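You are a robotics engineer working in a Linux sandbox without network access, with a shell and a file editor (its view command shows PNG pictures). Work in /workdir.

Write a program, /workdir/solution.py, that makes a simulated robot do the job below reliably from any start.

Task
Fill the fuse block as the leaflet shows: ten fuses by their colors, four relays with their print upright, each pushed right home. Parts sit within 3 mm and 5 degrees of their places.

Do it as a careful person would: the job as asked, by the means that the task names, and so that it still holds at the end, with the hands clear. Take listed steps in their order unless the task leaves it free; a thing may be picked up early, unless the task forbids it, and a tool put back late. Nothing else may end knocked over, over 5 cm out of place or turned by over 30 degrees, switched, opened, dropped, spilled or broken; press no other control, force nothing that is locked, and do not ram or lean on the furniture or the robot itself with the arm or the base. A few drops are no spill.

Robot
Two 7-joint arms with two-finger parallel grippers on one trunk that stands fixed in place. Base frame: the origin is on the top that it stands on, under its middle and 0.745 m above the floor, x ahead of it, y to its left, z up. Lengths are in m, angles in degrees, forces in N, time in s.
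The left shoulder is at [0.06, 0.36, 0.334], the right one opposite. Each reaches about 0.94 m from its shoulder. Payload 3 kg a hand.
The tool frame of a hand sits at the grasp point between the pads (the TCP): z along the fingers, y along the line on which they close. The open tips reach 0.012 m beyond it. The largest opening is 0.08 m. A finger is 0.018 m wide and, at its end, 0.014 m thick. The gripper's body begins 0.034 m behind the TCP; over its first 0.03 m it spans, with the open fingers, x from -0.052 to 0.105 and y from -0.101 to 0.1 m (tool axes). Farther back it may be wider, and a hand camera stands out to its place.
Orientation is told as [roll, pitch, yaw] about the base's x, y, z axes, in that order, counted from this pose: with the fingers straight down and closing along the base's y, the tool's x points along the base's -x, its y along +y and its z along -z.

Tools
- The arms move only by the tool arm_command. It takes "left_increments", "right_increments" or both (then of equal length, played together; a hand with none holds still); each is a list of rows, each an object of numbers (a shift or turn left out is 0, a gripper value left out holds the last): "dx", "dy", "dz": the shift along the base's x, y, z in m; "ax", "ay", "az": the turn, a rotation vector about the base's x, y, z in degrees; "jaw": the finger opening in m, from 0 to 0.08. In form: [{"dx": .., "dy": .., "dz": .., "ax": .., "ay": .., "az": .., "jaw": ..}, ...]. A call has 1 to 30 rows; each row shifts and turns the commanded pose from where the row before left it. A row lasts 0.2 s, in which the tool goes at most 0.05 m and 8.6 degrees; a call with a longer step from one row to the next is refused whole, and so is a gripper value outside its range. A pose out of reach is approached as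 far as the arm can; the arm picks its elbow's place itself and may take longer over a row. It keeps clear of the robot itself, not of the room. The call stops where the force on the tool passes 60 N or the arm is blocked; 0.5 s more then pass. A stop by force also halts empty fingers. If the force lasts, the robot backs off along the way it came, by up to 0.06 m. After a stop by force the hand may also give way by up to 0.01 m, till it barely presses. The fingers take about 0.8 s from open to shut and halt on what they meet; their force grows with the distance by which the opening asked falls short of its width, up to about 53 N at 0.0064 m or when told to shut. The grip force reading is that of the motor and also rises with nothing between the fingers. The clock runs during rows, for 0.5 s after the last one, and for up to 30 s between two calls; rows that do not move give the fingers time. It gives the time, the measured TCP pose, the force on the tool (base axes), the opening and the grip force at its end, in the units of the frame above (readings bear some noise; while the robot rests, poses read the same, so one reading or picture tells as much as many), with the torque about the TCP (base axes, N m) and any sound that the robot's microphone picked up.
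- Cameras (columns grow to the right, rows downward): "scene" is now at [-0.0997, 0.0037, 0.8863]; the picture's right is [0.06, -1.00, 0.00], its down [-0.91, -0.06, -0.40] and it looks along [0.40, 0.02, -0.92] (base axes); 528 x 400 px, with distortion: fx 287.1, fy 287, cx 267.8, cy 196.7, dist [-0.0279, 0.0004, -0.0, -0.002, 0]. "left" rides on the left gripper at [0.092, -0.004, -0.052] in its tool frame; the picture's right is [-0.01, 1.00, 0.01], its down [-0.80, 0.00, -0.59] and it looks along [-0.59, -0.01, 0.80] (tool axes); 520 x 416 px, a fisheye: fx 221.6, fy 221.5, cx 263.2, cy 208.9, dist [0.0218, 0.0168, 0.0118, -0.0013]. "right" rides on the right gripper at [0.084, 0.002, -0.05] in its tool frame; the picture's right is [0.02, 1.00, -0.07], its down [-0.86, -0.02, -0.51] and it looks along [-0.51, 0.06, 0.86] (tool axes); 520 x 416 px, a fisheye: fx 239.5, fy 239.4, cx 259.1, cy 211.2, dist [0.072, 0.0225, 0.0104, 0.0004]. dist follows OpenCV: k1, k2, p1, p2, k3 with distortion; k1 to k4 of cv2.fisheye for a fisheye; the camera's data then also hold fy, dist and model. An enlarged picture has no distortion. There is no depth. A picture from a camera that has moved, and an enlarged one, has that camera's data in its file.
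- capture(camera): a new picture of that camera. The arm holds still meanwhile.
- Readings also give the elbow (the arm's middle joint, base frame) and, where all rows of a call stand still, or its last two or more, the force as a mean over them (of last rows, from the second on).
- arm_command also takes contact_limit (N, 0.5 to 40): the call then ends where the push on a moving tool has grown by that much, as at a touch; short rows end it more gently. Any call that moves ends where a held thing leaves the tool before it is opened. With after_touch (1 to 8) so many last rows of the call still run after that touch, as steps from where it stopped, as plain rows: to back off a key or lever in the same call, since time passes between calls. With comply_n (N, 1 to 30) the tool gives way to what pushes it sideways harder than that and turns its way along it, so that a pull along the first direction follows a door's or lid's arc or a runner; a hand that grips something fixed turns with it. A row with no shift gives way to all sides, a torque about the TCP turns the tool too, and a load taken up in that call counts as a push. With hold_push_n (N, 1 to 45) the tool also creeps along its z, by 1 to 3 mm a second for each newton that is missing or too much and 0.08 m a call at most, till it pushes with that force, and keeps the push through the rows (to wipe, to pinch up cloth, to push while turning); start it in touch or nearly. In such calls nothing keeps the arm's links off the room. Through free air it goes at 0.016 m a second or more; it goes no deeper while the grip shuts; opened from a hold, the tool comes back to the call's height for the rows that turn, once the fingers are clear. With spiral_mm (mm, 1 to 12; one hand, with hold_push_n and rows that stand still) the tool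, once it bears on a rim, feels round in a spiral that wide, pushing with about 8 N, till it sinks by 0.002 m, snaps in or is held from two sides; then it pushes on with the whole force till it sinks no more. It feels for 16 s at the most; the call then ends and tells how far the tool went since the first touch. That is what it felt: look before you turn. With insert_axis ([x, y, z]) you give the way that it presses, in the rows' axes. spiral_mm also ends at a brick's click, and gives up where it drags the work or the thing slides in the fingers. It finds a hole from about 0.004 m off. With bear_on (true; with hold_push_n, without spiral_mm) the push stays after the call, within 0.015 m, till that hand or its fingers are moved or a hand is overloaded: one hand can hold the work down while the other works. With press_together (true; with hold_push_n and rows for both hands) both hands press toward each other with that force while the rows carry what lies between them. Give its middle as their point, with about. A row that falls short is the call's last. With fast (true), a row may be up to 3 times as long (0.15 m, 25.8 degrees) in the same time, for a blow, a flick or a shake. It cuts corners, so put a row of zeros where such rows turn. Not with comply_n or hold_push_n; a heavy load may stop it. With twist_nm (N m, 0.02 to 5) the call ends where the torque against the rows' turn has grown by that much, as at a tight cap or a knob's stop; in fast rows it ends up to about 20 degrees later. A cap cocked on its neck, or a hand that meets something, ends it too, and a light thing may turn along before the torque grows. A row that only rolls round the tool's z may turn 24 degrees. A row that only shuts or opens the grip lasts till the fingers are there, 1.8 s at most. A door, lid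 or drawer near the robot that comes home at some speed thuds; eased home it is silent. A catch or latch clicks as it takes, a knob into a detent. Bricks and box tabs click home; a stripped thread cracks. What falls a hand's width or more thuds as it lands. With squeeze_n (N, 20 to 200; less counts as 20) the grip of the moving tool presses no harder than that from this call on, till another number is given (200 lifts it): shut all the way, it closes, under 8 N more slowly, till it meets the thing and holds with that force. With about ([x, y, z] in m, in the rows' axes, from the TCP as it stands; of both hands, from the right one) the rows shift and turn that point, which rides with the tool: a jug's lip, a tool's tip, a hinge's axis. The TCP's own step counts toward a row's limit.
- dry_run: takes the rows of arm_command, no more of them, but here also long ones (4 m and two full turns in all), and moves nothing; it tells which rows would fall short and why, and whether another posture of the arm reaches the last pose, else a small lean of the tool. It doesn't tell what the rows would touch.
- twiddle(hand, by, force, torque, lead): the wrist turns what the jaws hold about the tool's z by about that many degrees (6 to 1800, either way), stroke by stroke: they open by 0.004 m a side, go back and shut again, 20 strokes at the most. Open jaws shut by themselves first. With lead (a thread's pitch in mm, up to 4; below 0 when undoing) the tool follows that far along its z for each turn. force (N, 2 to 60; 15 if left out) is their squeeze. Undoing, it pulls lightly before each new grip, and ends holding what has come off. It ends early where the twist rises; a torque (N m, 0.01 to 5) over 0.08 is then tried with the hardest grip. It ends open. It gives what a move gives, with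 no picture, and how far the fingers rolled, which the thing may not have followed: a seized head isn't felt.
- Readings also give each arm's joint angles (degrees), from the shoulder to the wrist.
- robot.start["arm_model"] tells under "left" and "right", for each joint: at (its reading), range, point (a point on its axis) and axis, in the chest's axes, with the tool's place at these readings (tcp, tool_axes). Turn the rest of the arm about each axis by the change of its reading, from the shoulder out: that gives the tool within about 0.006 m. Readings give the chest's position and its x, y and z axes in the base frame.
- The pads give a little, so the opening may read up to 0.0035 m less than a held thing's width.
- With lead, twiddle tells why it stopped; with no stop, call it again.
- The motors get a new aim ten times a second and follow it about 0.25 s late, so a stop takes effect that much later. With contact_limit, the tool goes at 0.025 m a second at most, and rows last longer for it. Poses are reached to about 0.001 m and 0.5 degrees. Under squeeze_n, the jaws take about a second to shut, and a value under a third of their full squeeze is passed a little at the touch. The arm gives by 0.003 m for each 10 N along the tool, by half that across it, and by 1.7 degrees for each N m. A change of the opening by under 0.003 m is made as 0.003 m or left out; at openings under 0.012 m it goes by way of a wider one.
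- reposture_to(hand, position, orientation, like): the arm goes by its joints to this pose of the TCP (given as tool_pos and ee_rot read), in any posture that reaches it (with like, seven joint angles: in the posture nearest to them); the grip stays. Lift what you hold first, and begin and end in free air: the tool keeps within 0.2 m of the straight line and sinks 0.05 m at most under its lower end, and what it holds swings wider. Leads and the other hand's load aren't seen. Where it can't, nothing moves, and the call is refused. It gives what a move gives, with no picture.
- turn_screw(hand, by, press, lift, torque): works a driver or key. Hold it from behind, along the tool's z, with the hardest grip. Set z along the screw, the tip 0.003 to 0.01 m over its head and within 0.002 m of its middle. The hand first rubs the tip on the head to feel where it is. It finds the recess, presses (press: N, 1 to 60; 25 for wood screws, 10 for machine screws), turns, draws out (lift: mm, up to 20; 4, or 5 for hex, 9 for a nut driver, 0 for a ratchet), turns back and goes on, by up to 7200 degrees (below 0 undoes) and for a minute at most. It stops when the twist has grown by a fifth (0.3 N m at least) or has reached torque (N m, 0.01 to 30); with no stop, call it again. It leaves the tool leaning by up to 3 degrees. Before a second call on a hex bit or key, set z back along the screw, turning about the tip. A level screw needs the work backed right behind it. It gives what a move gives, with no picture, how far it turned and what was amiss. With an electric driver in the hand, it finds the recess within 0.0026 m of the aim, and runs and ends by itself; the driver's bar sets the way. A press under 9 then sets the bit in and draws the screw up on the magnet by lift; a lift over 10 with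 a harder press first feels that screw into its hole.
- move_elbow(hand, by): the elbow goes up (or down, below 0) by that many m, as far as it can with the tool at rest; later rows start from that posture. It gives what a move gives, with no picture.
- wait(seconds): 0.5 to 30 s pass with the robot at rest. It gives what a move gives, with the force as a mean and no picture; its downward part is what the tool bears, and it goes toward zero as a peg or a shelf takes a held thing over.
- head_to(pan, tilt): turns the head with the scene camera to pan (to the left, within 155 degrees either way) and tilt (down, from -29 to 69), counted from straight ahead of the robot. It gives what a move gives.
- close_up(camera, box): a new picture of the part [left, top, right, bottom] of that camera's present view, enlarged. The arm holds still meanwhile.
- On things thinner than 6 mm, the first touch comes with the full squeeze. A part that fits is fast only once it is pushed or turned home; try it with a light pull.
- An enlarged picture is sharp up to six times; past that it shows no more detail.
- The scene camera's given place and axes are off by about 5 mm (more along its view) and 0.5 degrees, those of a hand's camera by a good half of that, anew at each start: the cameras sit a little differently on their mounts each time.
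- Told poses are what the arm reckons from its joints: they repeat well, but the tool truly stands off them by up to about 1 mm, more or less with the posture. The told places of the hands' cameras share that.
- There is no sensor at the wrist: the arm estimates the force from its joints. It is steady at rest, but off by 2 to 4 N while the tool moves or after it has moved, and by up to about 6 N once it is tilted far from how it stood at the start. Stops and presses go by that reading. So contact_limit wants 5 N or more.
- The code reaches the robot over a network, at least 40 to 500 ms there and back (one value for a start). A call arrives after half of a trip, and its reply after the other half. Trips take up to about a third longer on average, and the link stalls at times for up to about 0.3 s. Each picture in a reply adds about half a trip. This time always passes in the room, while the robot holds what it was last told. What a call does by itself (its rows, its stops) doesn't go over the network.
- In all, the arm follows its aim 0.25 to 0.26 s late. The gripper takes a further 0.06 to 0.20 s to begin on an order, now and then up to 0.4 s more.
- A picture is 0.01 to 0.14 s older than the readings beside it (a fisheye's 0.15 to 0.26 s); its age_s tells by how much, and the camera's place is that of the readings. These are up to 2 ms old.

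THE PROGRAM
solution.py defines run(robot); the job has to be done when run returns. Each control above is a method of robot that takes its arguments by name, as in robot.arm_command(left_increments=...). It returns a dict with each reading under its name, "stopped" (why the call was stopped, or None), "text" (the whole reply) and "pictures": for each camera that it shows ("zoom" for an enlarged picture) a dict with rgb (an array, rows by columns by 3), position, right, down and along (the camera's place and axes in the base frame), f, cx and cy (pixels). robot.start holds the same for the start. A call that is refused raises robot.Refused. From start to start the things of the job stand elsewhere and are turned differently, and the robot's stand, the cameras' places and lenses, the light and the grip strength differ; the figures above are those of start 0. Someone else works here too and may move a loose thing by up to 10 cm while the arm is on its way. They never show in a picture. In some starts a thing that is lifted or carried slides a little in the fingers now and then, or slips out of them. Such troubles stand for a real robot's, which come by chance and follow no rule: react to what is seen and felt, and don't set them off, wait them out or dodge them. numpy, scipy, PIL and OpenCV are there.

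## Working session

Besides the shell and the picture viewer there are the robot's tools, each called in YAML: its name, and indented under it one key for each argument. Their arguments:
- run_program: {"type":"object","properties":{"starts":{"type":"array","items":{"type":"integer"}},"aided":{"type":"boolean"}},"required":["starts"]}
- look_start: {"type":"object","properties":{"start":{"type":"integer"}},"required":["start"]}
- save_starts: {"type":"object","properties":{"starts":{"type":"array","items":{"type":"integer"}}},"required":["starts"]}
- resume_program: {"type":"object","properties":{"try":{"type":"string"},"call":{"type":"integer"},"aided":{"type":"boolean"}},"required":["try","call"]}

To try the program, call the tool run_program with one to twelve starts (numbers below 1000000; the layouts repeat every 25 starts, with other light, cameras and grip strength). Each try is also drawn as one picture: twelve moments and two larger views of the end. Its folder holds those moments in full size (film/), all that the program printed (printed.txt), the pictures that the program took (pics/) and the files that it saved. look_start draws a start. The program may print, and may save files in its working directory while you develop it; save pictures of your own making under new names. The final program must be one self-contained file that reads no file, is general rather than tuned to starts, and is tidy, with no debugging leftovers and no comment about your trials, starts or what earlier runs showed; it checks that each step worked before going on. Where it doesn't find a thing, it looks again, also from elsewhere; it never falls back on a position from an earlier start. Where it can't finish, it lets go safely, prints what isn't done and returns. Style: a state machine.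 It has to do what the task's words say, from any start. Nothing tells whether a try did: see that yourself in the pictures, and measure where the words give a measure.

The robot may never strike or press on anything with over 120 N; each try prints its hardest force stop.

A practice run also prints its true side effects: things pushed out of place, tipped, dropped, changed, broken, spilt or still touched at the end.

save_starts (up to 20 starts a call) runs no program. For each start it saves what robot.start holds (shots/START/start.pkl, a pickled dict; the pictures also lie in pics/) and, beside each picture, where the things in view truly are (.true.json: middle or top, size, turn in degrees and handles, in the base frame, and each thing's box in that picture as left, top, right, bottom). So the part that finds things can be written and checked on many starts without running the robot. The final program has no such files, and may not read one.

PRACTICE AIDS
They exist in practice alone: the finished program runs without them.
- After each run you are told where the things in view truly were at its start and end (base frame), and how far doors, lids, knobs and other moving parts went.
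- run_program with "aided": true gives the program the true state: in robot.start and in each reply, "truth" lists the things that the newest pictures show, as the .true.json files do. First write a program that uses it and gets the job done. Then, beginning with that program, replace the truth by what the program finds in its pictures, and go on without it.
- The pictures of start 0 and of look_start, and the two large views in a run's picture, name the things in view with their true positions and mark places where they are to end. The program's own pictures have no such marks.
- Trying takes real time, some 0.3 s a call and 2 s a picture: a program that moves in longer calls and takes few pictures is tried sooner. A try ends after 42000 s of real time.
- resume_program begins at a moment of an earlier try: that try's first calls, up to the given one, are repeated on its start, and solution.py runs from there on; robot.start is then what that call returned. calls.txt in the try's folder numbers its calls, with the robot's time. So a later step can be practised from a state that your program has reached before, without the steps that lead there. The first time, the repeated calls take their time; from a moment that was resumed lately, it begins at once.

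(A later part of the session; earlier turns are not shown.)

```bash
cd /workdir/dev/src; cat h_plan.py
```

```text
@dataclass(eq=False)
class Part:
    shape: Shape
    pose: Pose
    score: float
    colour: np.ndarray
    print_read: bool = False


def precedence(score, shape):
    """Which of two fits at one place counts. The top of a relay alone looks much like a fuse."""
    return score + 0.1 * (shape.name == "relay")


class Scene:
    """What is known of the things on the table."""

    def __init__(self, block, sheets):
        self.block, self.sheets = block, sheets
        self.shapes = {"fuse": fuse_shape(block.scale), "relay": relay_shape(block.scale)}
        self.seats, self.parts, self.racks, self.bulky, self.clutter, self.misses = [], [], [], [], [], []
        self.spots, self.foreseeing = None, False
        # The hands meet beside the block, so that a part that slips doesn't fall among the seated ones.
        y = block.pose.p[1]
        self.meeting = np.array([0.35, np.clip(y - np.copysign(0.25, y), -0.13, 0.13), 0.17])

    @contextmanager
    def filled_up(self):
        """Within this, the block takes up the room that it will once it is full."""
        self.foreseeing = True
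        yield
        self.foreseeing = False

    def home(self, seat):
        """The pose of a part that is right home in a seat."""
        place = self.block.at(SEATS[seat.kind][seat.number])
        return Pose(place + self.shapes[seat.kind].half[2] * UP, self.block.pose.R)

    def add(self, part):
        """Note a part that was seen, unless a better fit is known at its place."""
        rivals = [other for other in self.parts if part and other.pose.gap(part.pose)[0] < 0.014]
        if part and all(precedence(part.score, part.shape) > precedence(other.score, other.shape) for other in rivals):
            self.parts = [other for other in self.parts if other not in rivals] + [part]

    def remove(self, part):
        self.parts = [other for other in self.parts if other is not part]

    def doubt(self, part):
        """It grows as a part's fit gets poorer, and with each time that nothing was got at its place."""
        return max(0, 0.6 - part.score + 0.1 * sum(np.linalg.norm(part.pose.p - miss) < 0.01 for miss in self.misses))

    def sure(self, part):
        return self.doubt(part) < 0.125

    def matches(self):
        """For each empty seat the loose part of its colour, as far as there is one."""
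        seats = [seat for seat in self.seats if not seat.filled]
        gaps = np.array([[colour_gap(seat.colour, part.colour) + 9 * (seat.kind != part.shape.name) for part in self.parts]
                         for seat in seats]).reshape(len(seats), len(self.parts))
        doubt = np.array([self.doubt(part) for part in self.parts])
        costs = np.where((gaps < 0.6) & (doubt < 0.45), gaps + doubt, 9)
        return {seats[i]: self.parts[j] for i, j in zip(*linear_sum_assignment(costs)) if costs[i, j] < 9}

    def complete(self, surely=False):
        """Whether a part is known for each empty seat."""
        known = [part for part in self.matches().values() if not surely or self.sure(part)]
        return len(known) == sum(not seat.filled for seat in self.seats)

    def seat_for(self, part):
        return next((seat for seat, match in self.matches().items() if match is part), None)

    def solids(self):
        """Boxes for all that has a known shape, but for the loose parts."""
        seated = [Box(self.home(seat), self.shapes[seat.kind].half) for seat in self.seats if seat.filled or self.foreseeing]
        return TRUNK + [sheet.box for sheet in self.sheets] + self.block.boxes + self.racks + self.bulky + seated

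    def free(self, point):
        """Whether a loose part could have its middle there."""
        return point[2] > self.block.table and min(box.distance(point) for box in self.solids()) > 2 * MM

    def screens(self, centre):
        """The boxes that may hide something at centre."""
        return [Box(box.pose, box.half - MM) for box in self.solids()[len(TRUNK):] if 0 < box.distance(centre) < 0.07]

    def loose(self, without=None):
        return [box for part in self.parts if part is not without for box in part.shape.boxes(part.pose)]

    def obstacles(self, without=None):
        return self.solids() + self.clutter + self.loose(without)

    def room(self, tools, opening, without=None):
        """How far a hand at each of these poses is from the table and all things on it."""
        table, hand = [Box(Pose([0, 0, self.block.table - 0.1]), np.array([2, 2, 0.1]))], hand_boxes(opening)
        return np.min([box_gaps(tools, hand, self.obstacles(without)), box_gaps(tools, hand[6:], table),
                       box_gaps(tools, hand[:6], table) + 4 * MM], 0)


# ---------------------------------------------------------------- grips
# A grip is the tool's pose in the frame of the part that it holds.

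TIP, PAD_BACK, PAD_HALF = 12.3 * MM, 6 * MM, 9 * MM
TRAVEL_HEIGHT = 0.1
GIVE = 0.014  # how far the arm gives under a firm push


def hand_boxes(opening):
    """Six boxes for the fingers, then those for the rest of the hand, in the tool's frame."""
    inner = opening / 2 / MM
    spans = [((-wide, wide), (side * inner, side * (inner + thick)), along) for side in (1, -1)
             for wide, thick, along in ((9, 14.5, (-6, 12.3)), (10, 20, (-13, -6)), (11, 27, (-34, -13)))]
    spans += [((-24, 24), (-103, 103), (-130, -32)), ((-54, -24), (-20, 20), (-85, -43)),
              ((73, 103), (-25, 25), (-90, -47)), ((103, 115), (-25, 25), (-90, -58)),
              ((24, 73), (-20, 20), (-95, -65)),
              ((-46, 46), (-46, 46), (-250, -105))]
    return [Box(Pose(ends.mean(1)), np.ptp(ends, axis=1) / 2) for ends in np.array(spans) * MM]


def pad_reach(R, direction):
    """How far the pads of a tool with axes R reach beyond the TCP in a direction."""
    across, _, along = direction @ R
    return PAD_HALF * abs(across) + max(TIP * along, -PAD_BACK * along)


def above(tool):
    """The pose straight above at which the whole hand is at travelling height."""
    lowest = min(tool(box.corners())[:, 2].min() for box in hand_boxes(0.04))
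    return tool.shifted(UP * max(TRAVEL_HEIGHT + 0.012 - lowest, 0))


def entry(hand, tool):
    """Where travel ends on the way to a pose: above it, but aside from the mast and the arms' feet."""
    pose = above(tool)
    for y, keep in ((0, 0.19), (0.36 * SIDE[hand], 0.26), (-0.36 * SIDE[hand], 0.28)):
        away = (pose.p - [0.06 * bool(y), y, 0]) * [1, 1, 0]
        pose = pose.shifted(unit(away) * max(keep - np.linalg.norm(away), 0))
    return pose


def grip_width(shape, grip):
    return abs(grip.R[:, 1]).round() @ (2 * (shape.half - grip.p * UP))


def free_top(shape, grip):
    """How much of the body's top end the pads leave free."""
    return shape.half[2] - grip.p[2] - pad_reach(grip.R, UP)


def grip_use(shape, grip, spare=0.0):
    """What a grip is good for, with so much to spare: to insert the part, to give it to the other hand, or only to move it."""
    camera, closing, along = grip.R[2]
    if along < -0.8 and shape.half[2] + grip.p[2] - pad_reach(grip.R, -UP) > 3 * MM + spare:
        return "insert"
    if abs(closing) < 0.3 and along > -0.17 and camera < 0.17 and free_top(shape, grip) > 8 * MM + spare:
        return "give"
    return "move"


def grips(shape, pose):
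    """The ways to take a resting part from above, as (cost, grip)."""
    axes, plumb = np.eye(3), abs(pose.R[2]).argmax()
    down = -axes[plumb] * np.sign(pose.R[2, plumb])
    deepest = min(2 * shape.half[plumb] - 1.8 * MM, (17 if plumb == 2 else 21) * MM)
    depths = [deepest] + [depth for depth in (14 * MM, 8 * MM) if depth < deepest]
    pad = grid(np.arange(-8.5, 9), [0], np.arange(-5.2, 12)) * MM
    for closing, side in itertools.permutations({0, 1, 2} - {plumb}):
        if shape.name == "fuse" and closing == 0:
            continue
        for flip, pitch, depth in itertools.product((1, -1), (0, 12, -12, 27, -27, 42), depths):
            y = flip * axes[closing]
            R = turn(y, pitch) @ np.stack([np.cross(y, down), y, down], 1)
            if closing == 2:
                shifts = [(1.2, -UP * shape.pin_length / 2)] if depth == deepest else []
            elif side == 2:
                shifts = [(0.0, 0 * UP), (0.4, 6 * MM * UP), (0.0, UP * (shape.half[2] - 13.4 * MM - pad_reach(R, UP)))]
            else:
                shifts = [(0.4 * abs(way), 6 * MM * way * axes[side]) for way in (0, 1, -1)]
            for cost, shift in shifts:
                grip = Pose(shift + down * (depth - shape.half[plumb] - pad_reach(R, down)), R)
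                covered = (abs(grip(pad)) < shape.half).all(1).sum()
                if covered > 35:
                    yield cost + abs(pitch) / 30 + 30 / covered, grip


def taking_grip(shape, giving):
    """The grip from the top with which the other hand takes a part over."""
    y = -giving.R[:, 1].round()
    depth = min(free_top(shape, giving) - 2.5 * MM, 13 * MM)
    return Pose(UP * (shape.half[2] - depth + TIP), np.stack([np.cross(UP, y), y, -UP], 1))


def ways_down(shape, grip):
    """For laying a held part down: its axes as it is let go, and as it then comes to rest."""
    ways = []
    for pitch in range(-25, 45, 5):
        held = hand_axes(0, pitch) @ grip.R.T
        plumb = held[:, 0 if shape.name == "fuse" else (abs(held[2]) - [0, 0, held[2, 2] < 0]).argmax()]
        fall = Rotation.align_vectors(UP, plumb * np.sign(plumb[2] + 1e-9))[0]
        ways.append((fall.magnitude() + abs(pitch) / 1000, held, fall.as_matrix() @ held))
    tilt, held, resting = min(ways, key=lambda way: way[0])
    return (resting if tilt < 0.12 else held), resting


# ---------------------------------------------------------------- planning

@dataclass
class Plan:
    """A hand's job at the table: the tool's pose, the posture above it, and what else that job needs."""
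    cost: float
    hand: str = None
    tool: Pose = None
    posture: np.ndarray = None
    opening: float = 0.0
    grip: Pose = None
    goal: Pose = None
    shift: tuple = (0.0, 0.0, 0.0)
    job: str = "fit"

    def __bool__(self):
        return bool(np.isfinite(self.cost))

    def route(self):
        return [entry(self.hand, self.tool), above(self.tool), self.tool, self.tool.shifted(self.shift)]


def cheapest(plans):
    return min(plans, key=lambda plan: plan.cost, default=Plan(np.inf))


class Planner:
    def __init__(self, rig, scene):
        self.rig, self.scene = rig, scene
        self.failed = []
        self.insert_costs = {}

    def forget(self):
        self.failed.clear()
        self.insert_costs.clear()

    def reachable(self, plans, most=10):
        """Of the cheapest plans for each hand, those that its arm can do, with their postures."""
        for plan in plans:
            gaps = [plan.tool.gap(old.tool) for old in self.failed if old.hand == plan.hand]
            plan.cost += 3 * sum(distance < 0.015 and angle < 20 for distance, angle in gaps)
        good = []
        for hand in HANDS:
            own = sorted((plan for plan in plans if plan and plan.hand == hand), key=lambda plan: plan.cost)
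            own = [plan for plan in own if np.linalg.norm(plan.tool.p - self.rig.chain[hand].point[0]) < 0.92][:most]
            routes = [plan.route() for plan in own]
            for plan, (cost, posture) in zip(own, own and self.rig.postures(hand, routes, self.rig.parked[OTHER[hand]])):
                plan.cost, plan.posture = plan.cost + cost, posture
            good += [plan for plan in own if plan]
        return good

    def insertion(self, hand, grip, seat, part):
        shape = part.shape
        goals = [self.scene.home(seat) @ Pose(R=turn(UP, half)) for half in ((0, 180) if seat.kind == "fuse" else (0,))]
        opening = grip_width(shape, grip) + 6 * MM
        room = self.scene.room([goal @ grip for goal in goals], opening, part)
        return cheapest(self.reachable([Plan(0.0, hand, goal @ grip, opening=opening, goal=goal, shift=-GIVE * UP)
                                        for goal, gap in zip(goals, room) if gap > MM]))

    def meeting(self, giver, shape, grip):
        """Plans for the giving and the taking hand to meet in a V."""
        rig, taker = self.rig, OTHER[giver]
        lean = 45 + np.degrees(np.arcsin(np.clip(grip.R[2, 2], -1, 1))) / 2
        best = (np.inf,)
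        for shift in sorted(grid((0, 0.06), (0, -0.05, 0.05, -0.1, 0.1), (0, 0.07)), key=np.linalg.norm):
            detour = 20 * np.linalg.norm(shift)
            if best[0] < detour + 3:
                break
            taking = Pose(self.scene.meeting + shift, hand_axes(-90 * SIDE[taker], -lean))
            giving = taking @ taking_grip(shape, grip).inverse() @ grip
            cost, posture = rig.postures(giver, [[giving, giving.backed(0.09)]])[0]
            if posture is not None:
                more, other = rig.postures(taker, [[taking.backed(0.09), taking.backed(0.04)]], posture)[0]
                if cost + more + detour < best[0]:
                    best = cost + more + detour, Plan(cost, giver, giving, posture), Plan(more, taker, taking, other)
        if not np.isfinite(best[0]):
            raise NoWay("the hands have no room to meet")
        return best[1:]

    def pressing(self, seat):
        top = self.scene.home(seat).shifted(UP * (self.scene.shapes[seat.kind].half[2] + TIP))
        yaws = range(0, 360, 180 if seat.kind == "fuse" else 90)
        return cheapest(self.reachable([Plan(0.0, hand, top @ Pose(R=hand_axes(yaw)), shift=-GIVE * UP) for hand in HANDS for yaw in yaws]))

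    def onward_cost(self, hand, grip, seat, part):
        """The cost of getting the part into its seat from this grip. A relay can be stood down and taken anew."""
        handed = grip_use(part.shape, grip) == "give"
        if handed:
            hand, grip = OTHER[hand], taking_grip(part.shape, grip)
        key = (hand, seat, *grip.R.round(2).ravel(), *grip.p.round(3))
        if key not in self.insert_costs:
            self.insert_costs[key] = self.insertion(hand, grip, seat, part).cost
        return min(0.6 * self.insert_costs[key], 6.0 if handed and seat.kind == "relay" else np.inf)

    def pick(self, part, pose, seat=None):
        """How to take a part that rests at pose: so that it can go on to seat or, without one, anyhow."""
        options = [(cost, grip) for cost, grip in grips(part.shape, pose)
                   if not seat or grip_use(part.shape, grip, 2.5 * MM) != "move"]
        plans = []
        for width, group in itertools.groupby(options, lambda option: grip_width(part.shape, option[1])):
            group = list(group)
            tools = [pose @ grip for _, grip in group]
            slacks = np.array([6, 4, 2.5]) * MM
            margins = np.array([np.minimum(self.scene.room(tools, width + 2 * slack, part), slack - MM) for slack in slacks])
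            for (cost, grip), tool, margin, slack in zip(group, tools, margins.max(0), slacks[margins.argmax(0)]):
                if margin > 0.7 * MM:
                    cost += max(0, 1.6 - margin / (2.5 * MM))
                    plans += [Plan(cost, hand, tool, opening=width + 2 * slack, grip=grip) for hand in HANDS]
        plans.sort(key=lambda plan: plan.cost)
        # Only so much of the onward cost counts as could be saved if the part lay better.
        plain = sorted(options, key=lambda option: option[0])[:8] if seat else []
        least = min(filter(np.isfinite, (self.onward_cost(hand, grip, seat, part) for hand in HANDS for _, grip in plain)), default=0)
        for first in range(0, len(plans), 16):
            batch = plans[first:first + 16]
            for plan in batch if seat else ():
                plan.cost += max(0, self.onward_cost(plan.hand, plan.grip, seat, part) - least)
            if best := cheapest(self.reachable(batch)):
                return best
        return Plan(np.inf)

    def laying(self, hand, grip, part, seat):
        """Where and how to lay the held part down so that it can best be taken again."""
        spots = self.scene.spots
        room = np.min([box.distance(spots) for box in self.scene.obstacles(part)], 0)
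        to_sheets = np.min([sheet.box.distance(spots) for sheet in self.scene.sheets], 0)
        costs = (np.linalg.norm(spots - self.rig.pose(hand).p, axis=1) + 1.5 * np.linalg.norm(spots - self.scene.meeting, axis=1)
                 + 15 * np.clip(0.065 - room, 0, 1) + 8 * np.clip(0.13 - to_sheets, 0, 1) + np.where(room > 0.035, 0, np.inf))
        held, resting = ways_down(part.shape, grip)
        opening = grip_width(part.shape, grip) + 10 * MM
        fingers = np.vstack([box.corners() for box in hand_boxes(opening)])
        lowest = min(part.shape.lowest(Pose(R=held)), (Pose(R=held) @ grip)(fingers)[:, 2].min() - MM)
        best = Plan(np.inf)
        for looked in range(20):
            if best.cost < 3 + 0.5 * looked or not np.isfinite(costs).any():
                break
            cost, spot = costs.min(), np.r_[spots[costs.argmin()][:2], self.scene.block.table]
            costs[np.linalg.norm(spots - spot, axis=1) < 0.06] = np.inf
            plans = [Plan(cost, hand, Pose(spot - lowest * UP, yaw @ held) @ grip, opening=opening,
                          goal=Pose(spot - part.shape.lowest(Pose(R=resting)) * UP, yaw @ resting))
                     for yaw in turn(UP, np.arange(0, 360, 30)[:, None])]
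            clear = self.scene.room([plan.tool for plan in plans], opening, part) > 4 * MM
            for plan in self.reachable(list(itertools.compress(plans, clear)), 12):
                if plan.cost < best.cost:
                    with self.scene.filled_up():
                        plan.cost += min(self.pick(part, plan.goal, seat).cost, 20)
                    best = cheapest([best, plan])
        return best

    def fitting_tools(self, part, opening, place, low, high):
        """Tool poses place(*values) that have room, for values within bounds. In a tight place the search closes in on them."""
        random = self.rig.random
        tried = random.uniform(low, high, (2500, len(low)))
        for _ in range(5):
            tools = [place(*values) for values in tried]
            room = self.scene.room(tools, opening, part)
            if (room > 0.5 * MM).sum() >= 150:
                break
            best = tried[np.argsort(-np.minimum(room, MM))[:250]]
            tried = np.clip(random.normal(np.tile(best, (10, 1)), 3), low, high)
        return list(itertools.compress(tools, room > 0.5 * MM))[:150]

    def holds_for_drag(self, part):
        """The ways to get hold of a part just to draw it along: pinched at any angle, under both fingertips or under one."""
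        shape, pose = part.shape, part.pose
        rise = abs(pose.R[2]).round() @ shape.half
        top = pose.p + UP * rise
        middle = top - pose.R[:, 2] * [1, 1, 0] * shape.pin_length / 2
        width = 2 * np.hypot(shape.half[1], shape.half[2] + shape.pin_length / 2) + 5 * MM

        def pinched(yaw, pitch, depth):
            R = hand_axes(yaw, pitch)
            return Pose(middle + UP * (pad_reach(R, -UP) - depth * MM) - 7 * MM * R[:, 2] * [1, 1, 0], R)

        def under_tips(yaw, pitch, roll, aside=0.0, half=0.012):
            R = hand_axes(yaw, pitch, roll - np.clip(roll, -5, 5))
            low = np.clip(10 * R[2, :2], -1, 1)
            return Pose(top + R @ [low[0] * PAD_HALF, np.sign(roll) * aside + low[1] * half, -TIP], R)

        def under_one_tip(*angles):
            return under_tips(*angles, 0.047, 5 * MM)

        tippy = rise / (3 * MM)
        for opening, place, (least, most), cost in ((width, pinched, (7, rise / MM + 3), 0.0), (0.0, under_tips, (-33, 33), tippy),
                                                    (0.08, under_one_tip, (-25, 25), tippy + 1)):
            tools = self.fitting_tools(part, opening, place, (-10, -35, least), (370, 55, most))
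            plans = [Plan(cost + 2 * abs(tool.R[2, :2]).sum(), hand, tool, opening=opening, job="wipe" if cost else "pinch")
                     for hand in HANDS for tool in tools]
            yield opening, self.reachable(plans, len(tools))

    def drag(self, part, seat):
        """How to draw a part out of a tight place."""
        pieces, others = part.shape.boxes(Pose()), self.scene.obstacles(part)
        best = Plan(np.inf)
        for (opening, starts), length in itertools.product(self.holds_for_drag(part), (0.025, 0.05, 0.1)):
            tracks = [np.arange(0, length + MM, 5 * MM)[:, None] * way for way in turn(UP, np.arange(0, 360, 7.5)[:, None]) @ EX]
            gaps = [box_gaps([part.pose.shifted(shift) for shift in track], pieces, others) for track in tracks]
            tracks = [track for track, gap in zip(tracks, gaps) if gap.min() > min(gap[0], 2 * MM) - MM and starts]
            for track in tracks[::1 + len(tracks) // 10]:
                room = np.min([self.scene.room([start.tool.shifted(shift) for start in starts], opening, part)
                               for shift in track[::2]], 0)
                plans = [replace(start, cost=start.cost + 20 * length + max(0, 1 - gap / (5 * MM)), shift=track[-1])
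                         for start, gap in zip(starts, room) if gap > 0.5 * MM]
                if cheapest(plans).cost + 1 < best.cost and (plan := cheapest(self.reachable(plans, 4))):
                    plan.goal = part.pose.shifted(plan.shift)
                    with self.scene.filled_up():
                        plan.cost += min(self.lift(part, plan.goal, seat).cost, 20 - 50 * length)
                    best = cheapest([best, plan])
        return best

    def lift(self, part, pose, seat):
        """How to take a part: for its seat if that goes well, else only to lay it down better."""
        plan = self.pick(part, pose, seat) if seat else Plan(np.inf)
        if plan.cost < 3:
            return plan
        moving, detour = self.pick(part, pose), 2.5 + (4 * seat.layings if seat else 0)
        return plan if plan.cost < moving.cost + detour else replace(moving, cost=moving.cost + 2.5, job="move")

    def cramped(self, part):
        """Whether a part lies so near the block that it will be hard to get once that is full."""
        if self.scene.block.boxes[0].distance(part.pose.p) > 0.1:
            return False
        with self.scene.filled_up():
            return self.pick(part, part.pose).cost > 5.5

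    def fetch(self, wanted, seat):
        """The next thing to do to get at a part, and the part to do it with: itself, or one that is in its way."""
        for part in sorted(self.scene.parts, key=lambda part: part.pose.gap(wanted.pose)[0]):
            if part.pose.gap(wanted.pose)[0] < 0.1:
                plan = self.lift(part, part.pose, seat if part is wanted else None)
                if plan.cost > 8:
                    plan = cheapest([plan, self.drag(part, self.scene.seat_for(part))])
                if plan:
                    return part, plan
        return wanted, Plan(np.inf)
```

```bash
cd /workdir/dev/src; cat j_job.py; cat ../x_fault.py ../devlog.py
```

```text
# ---------------------------------------------------------------- the job

class State(Enum):
    FIND_LEAFLETS = auto()
    FIND_BLOCK = auto()
    READ_LEAFLET = auto()
    SURVEY = auto()
    CHOOSE = auto()
    DRAG = auto()
    PICK = auto()
    LAY = auto()
    HAND_OVER = auto()
    INSERT = auto()
    PRESS = auto()
    INSPECT = auto()
    RECOVER = auto()
    FINISH = auto()
    END = auto()


MOST_LOOKS, MOST_TRIES, MOST_PRESSES, MOST_TROUBLES, MOST_SECONDS = 4, 16, 3, 60, 9000
BAD_PICTURE = ValueError, IndexError, cv2.error  # how the numerics fail on a picture that shows nothing of use
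GENTLY = 20  # squeeze in N for a part that the fingers may meet askew
LIGHT_PUSH, FIRM_PUSH = 20, 50  # N


class Job:
    """The state machine. Each state is the method of that name, and returns the next state."""

    def __init__(self, robot):
        self.rig = Rig(robot)
        self.sheets = []
        self.scene = self.eyes = self.planner = None
        self.seat = self.aim_seat = self.part = self.plan = self.holder = self.grip = None
        self.looks = self.fumbles = self.troubles = 0

    def run(self):
        state = State.FIND_LEAFLETS
        while state is not State.END:
            log('==', state.name, self.seat or '')  # DEV
            try:
                state = getattr(self, state.name.lower())()
            except (Trouble, *BAD_PICTURE) as trouble:
                print(f"{state.name}: {trouble}")
                log('TROUBLE', state.name, trouble)  # DEV
                state = self.after_trouble(state)
            if state in (State.SURVEY, State.CHOOSE) and self.rig.now["time_s"] > MOST_SECONDS:
                state = State.FINISH

    def after_trouble(self, state):
        self.troubles += 1
        if state is State.FINISH:
            return State.END
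        if state in (State.FIND_LEAFLETS, State.FIND_BLOCK, State.READ_LEAFLET):
            self.looks += 1
            return state if self.looks < 2 * MOST_LOOKS else State.FINISH
        return State.RECOVER if self.troubles < MOST_TROUBLES else State.FINISH

    def find_leaflets(self):
        """Look ahead from near the robot. The leaflets, and any wall that may stand behind them, bound the room to work in."""
        rig, pictures = self.rig, []
        for hand in HANDS:
            raised = rig.pose(hand).shifted(UP * (0.38 - rig.pose(hand).p[2]))
            rig.slide(hand, raised)
            rig.slide(hand, raised.shifted(EX * min(0, 0.44 - raised.p[0])))
        rig.obstacles, rig.floor = TRUNK + [wall(0.56 * EX), Box(Pose([0.85, 0, 0.14]), np.array([0.37, 1.5, 0.16]))], 0.2
        for hand in HANDS:
            rig.park(OTHER[hand])
            rig.travel(hand, Pose([0.4, SIDE[hand] * (0.2, 0.3, 0.12)[self.looks % 3], 0.42], hand_axes(0, -25)))
            pictures.append(rig.capture(hand))
        self.sheets = sorted(spot_sheets(pictures, -0.005), key=lambda sheet: sheet.pose.p[1])
        if len(self.sheets) < (2 if self.looks < 2 else 1):
            raise Trouble("the leaflets weren't found")
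        corners = np.vstack([sheet.part(0, 0, 1, 1) for sheet in self.sheets])
        walls = [wall(corners, yaw) for yaw in (-8, 0, 8)]
        rig.obstacles, rig.floor = TRUNK + [sheet.box for sheet in self.sheets] + walls, TRAVEL_HEIGHT
        self.looks = 0
        return State.FIND_BLOCK

    def find_block(self):
        """Find the block, and calibrate both cameras on its slots."""
        rig, sightings = self.rig, []
        places = [sheet.pose.p[1] + shift for sheet in self.sheets for shift in (-0.05, -0.2, 0.1)]
        eye = np.array([0.38, places[self.looks % len(places)], 0.45])
        rig.park("left")
        rig.view("right", eye, eye - UP, 0)
        block = spot_block(rig.capture("right"))
        picture = rig.zoom("right", block.at(BLOCK_MIDDLE * [1, 1, 0] + grid((-0.19, 0.19), (-0.13, 0.13), [0])))
        block, slots, _ = match_slots(picture, block, 0.07)
        if len(slots) < 10:
            raise Trouble("the block wasn't found")
        for hand in ("right", "left"):
            rig.park(OTHER[hand])
            centre, whites = block.at(SLOT_MIDDLES.mean(0)), []
            for azimuth, tilt, yaw, distance in ((90, 40, 0, 0.2), (-90, 40, 0, 0.2), (0, 0, 0, 0.42),
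                                                 (180, 25, 90, 0.2), (180, 15, 160, 0.25)):
                with suppress(NoWay):
                    rig.view(hand, orbit(centre, azimuth, tilt, distance), centre, -SIDE[hand] * yaw)
                    picture = rig.zoom(hand, block.at(SLOT_MIDDLES * 1.15))
                    _, slots, pixels = match_slots(picture, block)
                    if len(slots) >= 20:
                        sightings.append((picture, slots, pixels))
                        whites.append(white_of_print(picture, block))
            if len(whites) < 2:
                raise Trouble(f"the {hand} camera doesn't make out the block's slots")
            rig.mount[hand].white = np.mean(whites, 0)
            block, misfit = calibrate(sightings, block, list(rig.mount.values()))
            log('CAL', len(whites), block.pose.p.round(4), block.table, block.scale, misfit, [(m.error.p.round(4), rotvec(m.error.R).round(2)) for m in rig.mount.values()])  # DEV
            if misfit > MM:
                raise Trouble("the views of the block don't agree")
        # Furniture may stand beside the table, so the arms don't swing far out either.
        rig.obstacles += [wall(np.array([block.pose.p + 0.75 * side * EY, 0.82 * side * EY]), 90 * side) for side in (1, -1)]
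        self.scene = Scene(block, self.sheets)
        self.eyes, self.planner, self.looks = Eyes(rig, self.scene), Planner(rig, self.scene), 0
        return State.READ_LEAFLET

    def read_leaflet(self):
        rig = self.rig
        sheets = sorted(self.sheets, key=lambda sheet: abs(sheet.pose.p[1] - self.scene.block.pose.p[1]))
        sheet = sheets[self.looks // 3 % len(sheets)]
        hand = "right" if sheet.pose.p[1] < 0 else "left"
        eye = sheet.part(0, 0, 1, 1).mean(0) + 0.36 * unit(sheet.pose.R @ [(0, 0.3, -0.3)[self.looks % 3], 0, 1] + 0.3 * UP)
        rig.park(OTHER[hand])
        rig.view(hand, eye, sheet.part(0, 0, 1, 0.4).mean(0), heading(sheet.pose.R[:, 0]) + 90)
        seats = read_plan(rig.zoom(hand, sheet.part(*PLAN_PANEL)), sheet)
        self.scene.seats, self.looks = read_steps(rig.zoom(hand, sheet.part(0, 0, 1.05, 1)), sheet, seats), 0
        log('SEATS', [(str(s)[:8], s.step) for s in self.scene.seats])  # DEV
        return State.SURVEY

    def survey(self):
        self.eyes.survey(self.looks)
        self.looks += 1
        if not self.scene.complete(surely=self.looks < 2) and self.looks < MOST_LOOKS:
            return State.SURVEY
        self.looks = 0
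        return State.CHOOSE

    def choose(self):
        """Take the next seat in the leaflet's order and plan for its part. Parts that the block would shut in are moved first."""
        scene, matches = self.scene, self.scene.matches()
        seats = [seat for seat in scene.seats if seat in matches and seat.tries < MOST_TRIES]
        if not seats:
            return State.INSPECT
        later = [] if any(seat.filled for seat in scene.seats) else seats[1:]
        early = next((seat for seat in later if seat.tries < 5 and self.planner.cramped(matches[seat])), None)
        self.seat = early or seats[0]
        self.seat.tries += 1
        self.part, self.plan = self.planner.fetch(matches[self.seat], None if early else self.seat)
        log('PLAN', self.seat, 'early' * bool(early), self.plan.job, self.plan.hand, '%.1f' % self.plan.cost, self.part.pose.p.round(3), np.round(self.plan.shift, 3))  # DEV
        if not self.plan:
            self.seat.tries += 2
            scene.remove(self.part)
            raise Trouble(f"there is no way to get the part for {self.seat}")
        return State.PICK if self.plan.grip else State.DRAG

    def go_above(self, plan):
        self.planner.failed.append(plan)
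        self.rig.park(OTHER[plan.hand])
        self.rig.approach(plan.hand, plan.route(), plan.posture)
        self.rig.move(plan.hand, above(plan.tool), jaw=None if self.holder else plan.opening)

    def go_to_part(self):
        """Go above the chosen part and look at it. Returns the plan's tool pose, corrected, or None if the part isn't there."""
        planned = self.part.pose
        self.go_above(self.plan)
        if self.eyes.confirm(self.plan.hand, self.part):
            return self.part.pose @ planned.inverse() @ self.plan.tool
        return None

    def lower(self, hand, tool, careful=0.045):
        """Go straight down, the last part by feel. Returns how far short of the pose the hand stopped."""
        rig = self.rig
        if rig.pose(hand).p[2] > tool.p[2] + careful:
            rig.move(hand, tool.shifted(careful * UP), 0.02)
        arrived = rig.slide(hand, tool, 4 * MM, contact_limit=9)
        if not (arrived or rig.now["stopped"] or rig.now[hand + "_ft_force"][2] > 5):
            raise NoWay(f"the {hand} hand can't get down there")
        return rig.pose(hand).p[2] - tool.p[2]

    def rise(self, hand):
        """Go up to travelling height, as far as the arm allows. An arm that is too near itself for that unfolds a little."""
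        rig = self.rig
        for _ in range(3):
            target = above(rig.aim[hand])
            if rig.aim[hand].gap(target)[0] < MM or rig.slide(hand, target, 0.015):
                break
            outward = unit((rig.aim[hand].p - rig.chain[hand].point[0]) * [1, 1, 0])
            rig.slide(hand, rig.aim[hand].shifted(0.012 * (outward + UP)), 6 * MM)
        if rig.aim[hand].gap(entry(hand, rig.aim[hand]))[0] > MM:
            rig.slide(hand, entry(hand, rig.aim[hand]))

    def holds(self, hand, grip):
        return abs(self.rig.opening(hand) + MM - grip_width(self.part.shape, grip)) < 3.5 * MM

    def let_go(self, hand, opening):
        """Open the fingers, lift them and feel that they are empty. A part that came along is taken down again."""
        rig, low = self.rig, self.rig.aim[hand]
        for wider in (0, 0.01, 0.02):
            rig.jaw(hand, min(opening + wider, 0.08))
            self.holder = None
            rig.move(hand, low.shifted(0.05 * UP), 0.015)
            rig.jaw(hand, 0, GENTLY)
            if rig.opening(hand) < 3 * MM:
                return
            self.lower(hand, low)
        raise Trouble(f"the {self.part.shape.name} clings to the fingers")

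    def look_again(self, hand, pose):
        """Take the hand away, and see how the part lies that should be at pose now."""
        self.scene.remove(self.part)
        self.rise(hand)
        part = self.eyes.study(self.part.shape, pose)
        self.scene.add(part)
        return State.CHOOSE if part and self.scene.sure(part) and self.scene.complete() else State.SURVEY

    def missed(self):
        """The chosen part wasn't where it had been seen."""
        self.scene.misses.append(self.part.pose.p)
        return self.look_again(self.plan.hand, self.part.pose)

    def bumped(self):
        """The fingers came down on something. The other hand, or the hand turned round, would fare no better."""
        self.planner.failed += [replace(self.plan, hand=hand, tool=self.plan.tool @ Pose(R=turn(UP, half)))
                                for hand in HANDS for half in (0, 180)]
        return self.look_again(self.plan.hand, self.part.pose)

    def drag(self):
        """Draw a part along the table, out of a tight place."""
        rig, plan, hand = self.rig, self.plan, self.plan.hand
        tool, reach = self.go_to_part(), (0 if plan.job == "pinch" else 6 * MM)
        if not tool:
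            return self.missed()
        if abs(self.lower(hand, tool.shifted(-reach * UP)) - reach) > 4 * MM:
            return self.bumped()
        self.scene.remove(self.part)
        if plan.job == "pinch":
            rig.jaw(hand, 0, GENTLY)
            rig.slide(hand, rig.aim[hand].shifted(plan.shift + 2 * MM * UP), 4 * MM, contact_limit=15)
            self.let_go(hand, plan.opening)
        else:
            rig.slide(hand, rig.aim[hand].shifted(plan.shift), 3 * MM, hold_push_n=8, insert_axis=[0, 0, -1])
        return self.look_again(hand, plan.goal)

    def pick(self):
        rig, hand, grip = self.rig, self.plan.hand, self.plan.grip
        tool = self.go_to_part()
        if not tool:
            return self.missed()
        if self.lower(hand, tool) > 2 * MM:
            return self.bumped()
        rig.jaw(hand, 0)
        if abs(grip.R[2, 1]) > 0.9:
            # Taken by its length, the part may have one pad between its pins.
            middle = np.clip(self.part.shape.half[2] - (rig.opening(hand) + MM) / 2, grip.p[2], 0)
            grip = Pose([*grip.p[:2], middle], grip.R)
        if not self.holds(hand, grip):
            rig.jaw(hand, self.plan.opening)
            return self.missed()
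        self.aim_seat = self.scene.seat_for(self.part)
        self.scene.remove(self.part)
        self.holder, self.grip, self.fumbles = hand, grip, 0
        self.rise(hand)
        self.look_at_grip()
        return self.onward()

    def onward(self):
        use = grip_use(self.part.shape, self.grip) if self.plan.job == "fit" else "move"
        return {"insert": State.INSERT, "give": State.HAND_OVER, "move": State.LAY}[use]

    def look_at_grip(self, hands=None):
        """See how the part sits in the fingers, and which way up its print is."""
        part, tool = self.part, self.rig.pose(self.holder)
        if not self.holds(self.holder, self.grip):
            raise Trouble(f"the {part.shape.name} has left the fingers")
        middle = (tool @ self.grip.inverse()).backed(5 * MM).p
        pictures = [self.eyes.close_up(hand, middle, 0.045) for hand in hands or [self.holder]]
        self.grip = self.eyes.grip_seen(self.holder, part.shape, self.grip, pictures)
        if part.shape.name == "relay" and (upright := upright_print(pictures, part.shape, tool @ self.grip.inverse())):
            self.grip, part.print_read = upright.inverse() @ tool, True

    def lay(self):
        hand = self.holder
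        plan = self.planner.laying(hand, self.grip, self.part, self.aim_seat)
        if not plan:
            raise Trouble(f"there is no place to lay the {self.part.shape.name}")
        self.go_above(plan)
        if self.lower(hand, plan.tool, 0.035) > 7 * MM:
            raise Trouble("something lies where the part was to go")
        self.let_go(hand, plan.opening)
        self.planner.failed.pop()
        if self.aim_seat:
            self.aim_seat.layings += 1
        return self.look_again(hand, plan.goal)

    def hand_over(self):
        """The other hand takes the part by its top."""
        rig, shape, giver, taker = self.rig, self.part.shape, self.holder, OTHER[self.holder]
        giving, taking = self.planner.meeting(giver, shape, self.grip)
        log('MEET %.1f %.1f' % (giving.cost, taking.cost), taking.tool.p)  # DEV
        rig.travel(giver, giving.tool, giving.posture)
        rig.travel(taker, taking.tool.backed(0.09), taking.posture)
        rig.move(taker, taking.tool.backed(0.035), jaw=0.045)
        self.look_at_grip(HANDS)
        if grip_use(shape, self.grip) != "give":
            raise Trouble(f"the {shape.name} has slid in the fingers")
        grip = taking_grip(shape, self.grip)
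        tool = rig.pose(giver) @ self.grip.inverse() @ grip
        rig.move(taker, tool.backed(0.02), 0.01)
        rig.slide(taker, tool, 4 * MM, contact_limit=10)
        if rig.pose(taker).gap(tool)[0] > 3 * MM:
            raise Trouble("the hands met too soon")
        rig.jaw(taker, 0)
        if not self.holds(taker, grip):
            raise Trouble(f"the {taker} hand missed the {shape.name}")
        self.holder, self.grip = taker, grip
        rig.jaw(giver, 0.045)
        rig.move(giver, rig.aim[giver].backed(0.09))
        return State.INSERT

    def insert(self):
        """Feel the pins into their slots, and push the part in till it stands firm.

        When a stiff part snaps, the flexed arm springs after it. The soft fingertips cushion that blow, but a grip
        doesn't; so the firm push is left to them."""
        rig, hand, part, seat = self.rig, self.holder, self.part, self.seat
        plan = self.planner.insertion(hand, self.grip, seat, part)
        if not plan or (part.shape.name == "relay" and not part.print_read):
            return State.LAY
        self.go_above(plan)
        pins, snaps = part.shape.pin_length, rig.snaps
        for spiral in (4, 3, 6):
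            rig.move(hand, (plan.goal @ self.grip).shifted((pins + 0.03) * UP), 0.015)
            self.look_at_grip()
            if grip_use(part.shape, self.grip) != "insert":
                raise Trouble(f"the {part.shape.name} has slid in the fingers")
            tool = plan.goal @ self.grip
            if self.lower(hand, tool.shifted((pins + 2 * MM) * UP)) > 2 * MM:
                raise Trouble(f"something is in the way over {seat}")
            rig.slide(hand, tool, 2 * MM, contact_limit=6)
            rig.slide(hand, rig.aim[hand], hold_push_n=14, spiral_mm=spiral, insert_axis=[0, 0, -1])
            log('ENTERED %.1f' % ((pins - rig.pose(hand).p[2] + tool.p[2]) / MM))  # DEV
            if rig.snaps > snaps or rig.pose(hand).p[2] - tool.p[2] < pins - 2.2 * MM:
                break
        else:
            raise Trouble(f"the {part.shape.name} won't go into its seat")
        if rig.snaps == snaps:
            rig.push(hand, LIGHT_PUSH)
        log('INSERTED', rig.snaps > snaps, ((rig.pose(hand).p - tool.p) @ tool.R / MM).round(1))  # DEV
        if rig.snaps == snaps and rig.has_play(hand):
            print(f"INSERT: the pins aren't in their slots, so the {part.shape.name} is laid down and taken anew")
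            self.rise(hand)
            self.look_at_grip()
            return State.LAY
        rig.jaw(hand, plan.opening)
        self.holder, seat.filled, seat.snapped, seat.presses = None, True, rig.snaps > snaps, 0
        self.planner.forget()
        self.rise(hand)
        # A relay can snap in a little askew; a press on its top sets it flat.
        return State.CHOOSE if seat.snapped and seat.kind == "fuse" else State.PRESS

    def press(self):
        """Feel with the shut fingertips that the part stands in its seat, and press it right home."""
        rig, seat = self.rig, self.seat
        seat.presses += 1
        plan = self.planner.pressing(seat)
        if not plan:
            raise Trouble(f"{seat} can't be reached")
        self.go_above(plan)
        snaps, beyond = rig.snaps, 7 * MM
        height = self.lower(plan.hand, plan.tool.shifted(-beyond * UP)) - beyond
        log('TOP %.1f' % (height / MM))  # DEV
        seat.filled = seat.snapped or -beyond / 2 < height < self.scene.shapes[seat.kind].pin_length - 2 * MM
        if seat.filled:
            rig.push(plan.hand, FIRM_PUSH)
        seat.snapped |= rig.snaps > snaps
        self.rise(plan.hand)
        self.planner.forget()
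        if not seat.filled:
            raise Trouble(f"{seat} doesn't stand in its seat")
        return State.CHOOSE if seat.snapped else State.INSPECT

    def inspect(self):
        """Look whether each part that was put in is there and right home. One that stays jammed is to be taken anew."""
        scene, proud = self.scene, []
        for side in (-1, 1):
            seats = [seat for seat in scene.seats if seat.filled and SEATS[seat.kind][seat.number][0] * side > 0]
            pictures = self.eyes.views_of(scene.block.at([0.056 * side, 0.028, 0.03]), reach=0.09) if seats else []
            for seat in seats:
                height, may_press = self.eyes.standing_out(seat, pictures), seat.presses < MOST_PRESSES
                seat.home = height < 2.5 * MM
                seat.filled = height < scene.shapes[seat.kind].pin_length - 1.5 * MM and (seat.home or seat.snapped or may_press)
                if not seat.filled:
                    raise Trouble(f"{seat} isn't in its seat")
                if may_press and not (seat.home and seat.snapped):
                    proud.append(seat)
        if proud:
            self.seat = proud[0]
            return State.PRESS
        return State.CHOOSE if any(seat.tries < MOST_TRIES for seat in scene.matches()) else State.FINISH

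    def recover(self):
        """Get both hands up and apart. With a part in hand try once more, then lay it down; look for a part that is lost."""
        rig = self.rig
        if self.holder and not self.holds(self.holder, self.grip):
            self.holder = None
        for hand in sorted(HANDS, key=lambda hand: hand == self.holder):
            rig.aim[hand] = rig.pose(hand)
            if hand != self.holder and rig.now[hand + "_finger_force"] > 10:
                rig.jaw(hand, min(rig.opening(hand) + 8 * MM, 0.08))
            if hand != self.holder and rig.pose(hand).gap(rig.pose(OTHER[hand]))[0] < 0.1:
                rig.move(hand, rig.aim[hand].backed(0.07))
            self.rise(hand)
        if self.holder:
            self.fumbles += 1
            return self.onward() if self.fumbles < 2 else State.LAY
        if self.seat and self.seat.filled and not (self.seat.snapped or self.seat.home) and self.seat.presses < MOST_PRESSES:
            return State.PRESS
        return State.CHOOSE if self.scene.complete(surely=True) else State.SURVEY

    def finish(self):
        """Let go, clear the hands and tell what isn't done."""
        rig = self.rig
        with suppress(Trouble):
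            if self.holder:
                self.lower(self.holder, Pose([*rig.pose(self.holder).p[:2], 0], rig.pose(self.holder).R), 0.12)
                rig.jaw(self.holder, 0.05)
        for hand in HANDS:
            with suppress(Trouble):
                self.rise(hand)
                rig.park(hand)
        if not self.scene or not self.scene.seats:
            print("Not done: nothing was put in, as the block or its leaflet wasn't made out.")
        elif missing := [str(seat) for seat in self.scene.seats if not (seat.filled and seat.home)]:
            print("Not done:", "; ".join(missing))
        else:
            print("Done: all fuses and relays are right home.")
        return State.END


def run(robot):
    Job(robot).run()

# ---- fault injection (dev only)
_done = set()
_pick, _insert = Job.pick, Job.insert
def _bad_pick(self):
    s = _pick(self)
    if s is State.INSERT and self.part.shape.name == 'fuse' and 'flip' not in _done:
        _done.add('flip'); log('FAULT flip')
        self.grip = Pose(R=turn(EY, 180)) @ self.grip
        if grip_use(self.part.shape, self.grip) == 'give': return State.HAND_OVER
        self.grip = Pose(R=turn(EY, 180)) @ self.grip; _done.discard('flip')
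    return s
_grips = grips
def grips(shape, pose):
    for c, g in _grips(shape, pose):
        if 'flip' in _done or shape.name != 'fuse' or pose.R[2, 2] < .9 or grip_use(shape, Pose(R=turn(EY, 180)) @ g, 3 * MM) == 'give':
            yield c, g
def _bad_insert(self):
    key = (self.seat.kind, self.seat.number)
    if key not in (('relay', 1), ('fuse', 7), ('fuse', 3)) or key in _done: return _insert(self)
    rig, hand, part, seat = self.rig, self.holder, self.part, self.seat
    plan = self.planner.insertion(hand, self.grip, seat, part)
    if not plan: return _insert(self)
    _done.add(key); log('FAULT release', key)
    self.go_above(plan); self.look_at_grip()
    off = Pose([4 * MM, 0, part.shape.pin_length + 2 * MM], turn(EY, -8 if seat.kind == 'fuse' else 0))
    self.lower(hand, plan.goal @ off @ self.grip)
    rig.jaw(hand, plan.opening)
    self.holder, seat.filled, seat.snapped, seat.presses = None, True, False, 0
    self.planner.forget(); self.rise(hand)
    return State.PRESS
Job.pick, Job.insert = _bad_pick, _bad_insert


# ---- DEV ONLY
import pickle, time
def log(*a):
    with open('log.txt', 'a') as f: _print(*a, file=f)
def _extra(o): return ' | '.join(l.replace('; the commanded pose is now the measured one','').replace('the force on the tool changed by as much as was asked','TOUCH').replace('(the readings are from after the stop)','').replace('tool went since the first touch','went') for l in o['text'].split('\n') if not l.startswith(('left_','right_','left joints','right joints','chest','head','time','stops so far')))
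_call = Rig.call
_n = [0]; _t0 = time.time()
def _logged(self, name, **k):
    t0 = time.time()
    try: o = _call(self, name, **k)
    except Trouble as e:
        log('   REFUSED', name, e, {a: np.round(b, 3).tolist() for a, b in k.items() if a in ('position', 'orientation', 'like', 'box')}); raise
    _n[0] += 1
    h = k.get('hand') or k.get('camera') or ('left' if 'left_increments' in k else 'right')
    if name in ('capture', 'close_up'):
        pic = list(o['pictures'].values())[0]
        pickle.dump(dict(pic=pic, hand=h, now={a: b for a, b in self.now.items() if a not in ('pictures', 'truth', 'arm_model')}, truth=o.get('truth'),
                         err={a: (m.error.p, m.error.R) for a, m in self.mount.items()}), open('p%04d.pkl' % _n[0], 'wb'))
        log('   #%d' % _n[0], name, h, k.get('box', ''), 'wall %d cpu %d' % (time.time() - _t0, time.process_time()))
    elif name == 'dry_run': log('   #%d dry' % _n[0], o['text'])
    else:
        log('   #%d %.1f' % (_n[0], o['time_s']), name[:5], h[0], o[h+'_tool_pos'], o[h+'_ee_rot'], o[h+'_opening'], o[h+'_ft_force'], [int(x) for x in o[h+'_joint angles']],
            'dq %.0f' % abs(np.array(k['like'])-o[h+'_joint angles']).max() if 'like' in k else '', _extra(o))
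    return o
Rig.call = _logged
_print = print
def print(*a):
    log('PRINT', *a)
    if str(a[0]).startswith(('Done', 'Not done')): _print(*a)
MOST_SECONDS = 4200
def _plain(o):
    if isinstance(o, (list, tuple)): return [_plain(x) for x in o]
    if isinstance(o, Shape): return ('Shape', o.name)
    if isinstance(o, (Pose, Box, Block, Sheet, Seat, Part, Scene)): return (type(o).__name__, {k: _plain(v) for k, v in vars(o).items() if k != 'shapes'})
    return o
_choose = Job.choose
def _saving(self):
    pickle.dump(dict(scene=_plain(self.scene), now={a: b for a, b in self.rig.now.items() if a not in ('pictures', 'truth')}, white={h: m.white for h, m in self.rig.mount.items()},
                     obstacles=_plain(self.rig.obstacles)), open('s%04d.pkl' % _n[0], 'wb'))
    if not getattr(self, '_saved', 0):
        self._saved = 1; pickle.dump(dict(self.rig.robot.start), open('start.pkl', 'wb'))
    return _choose(self)
Job.choose = _saving
```

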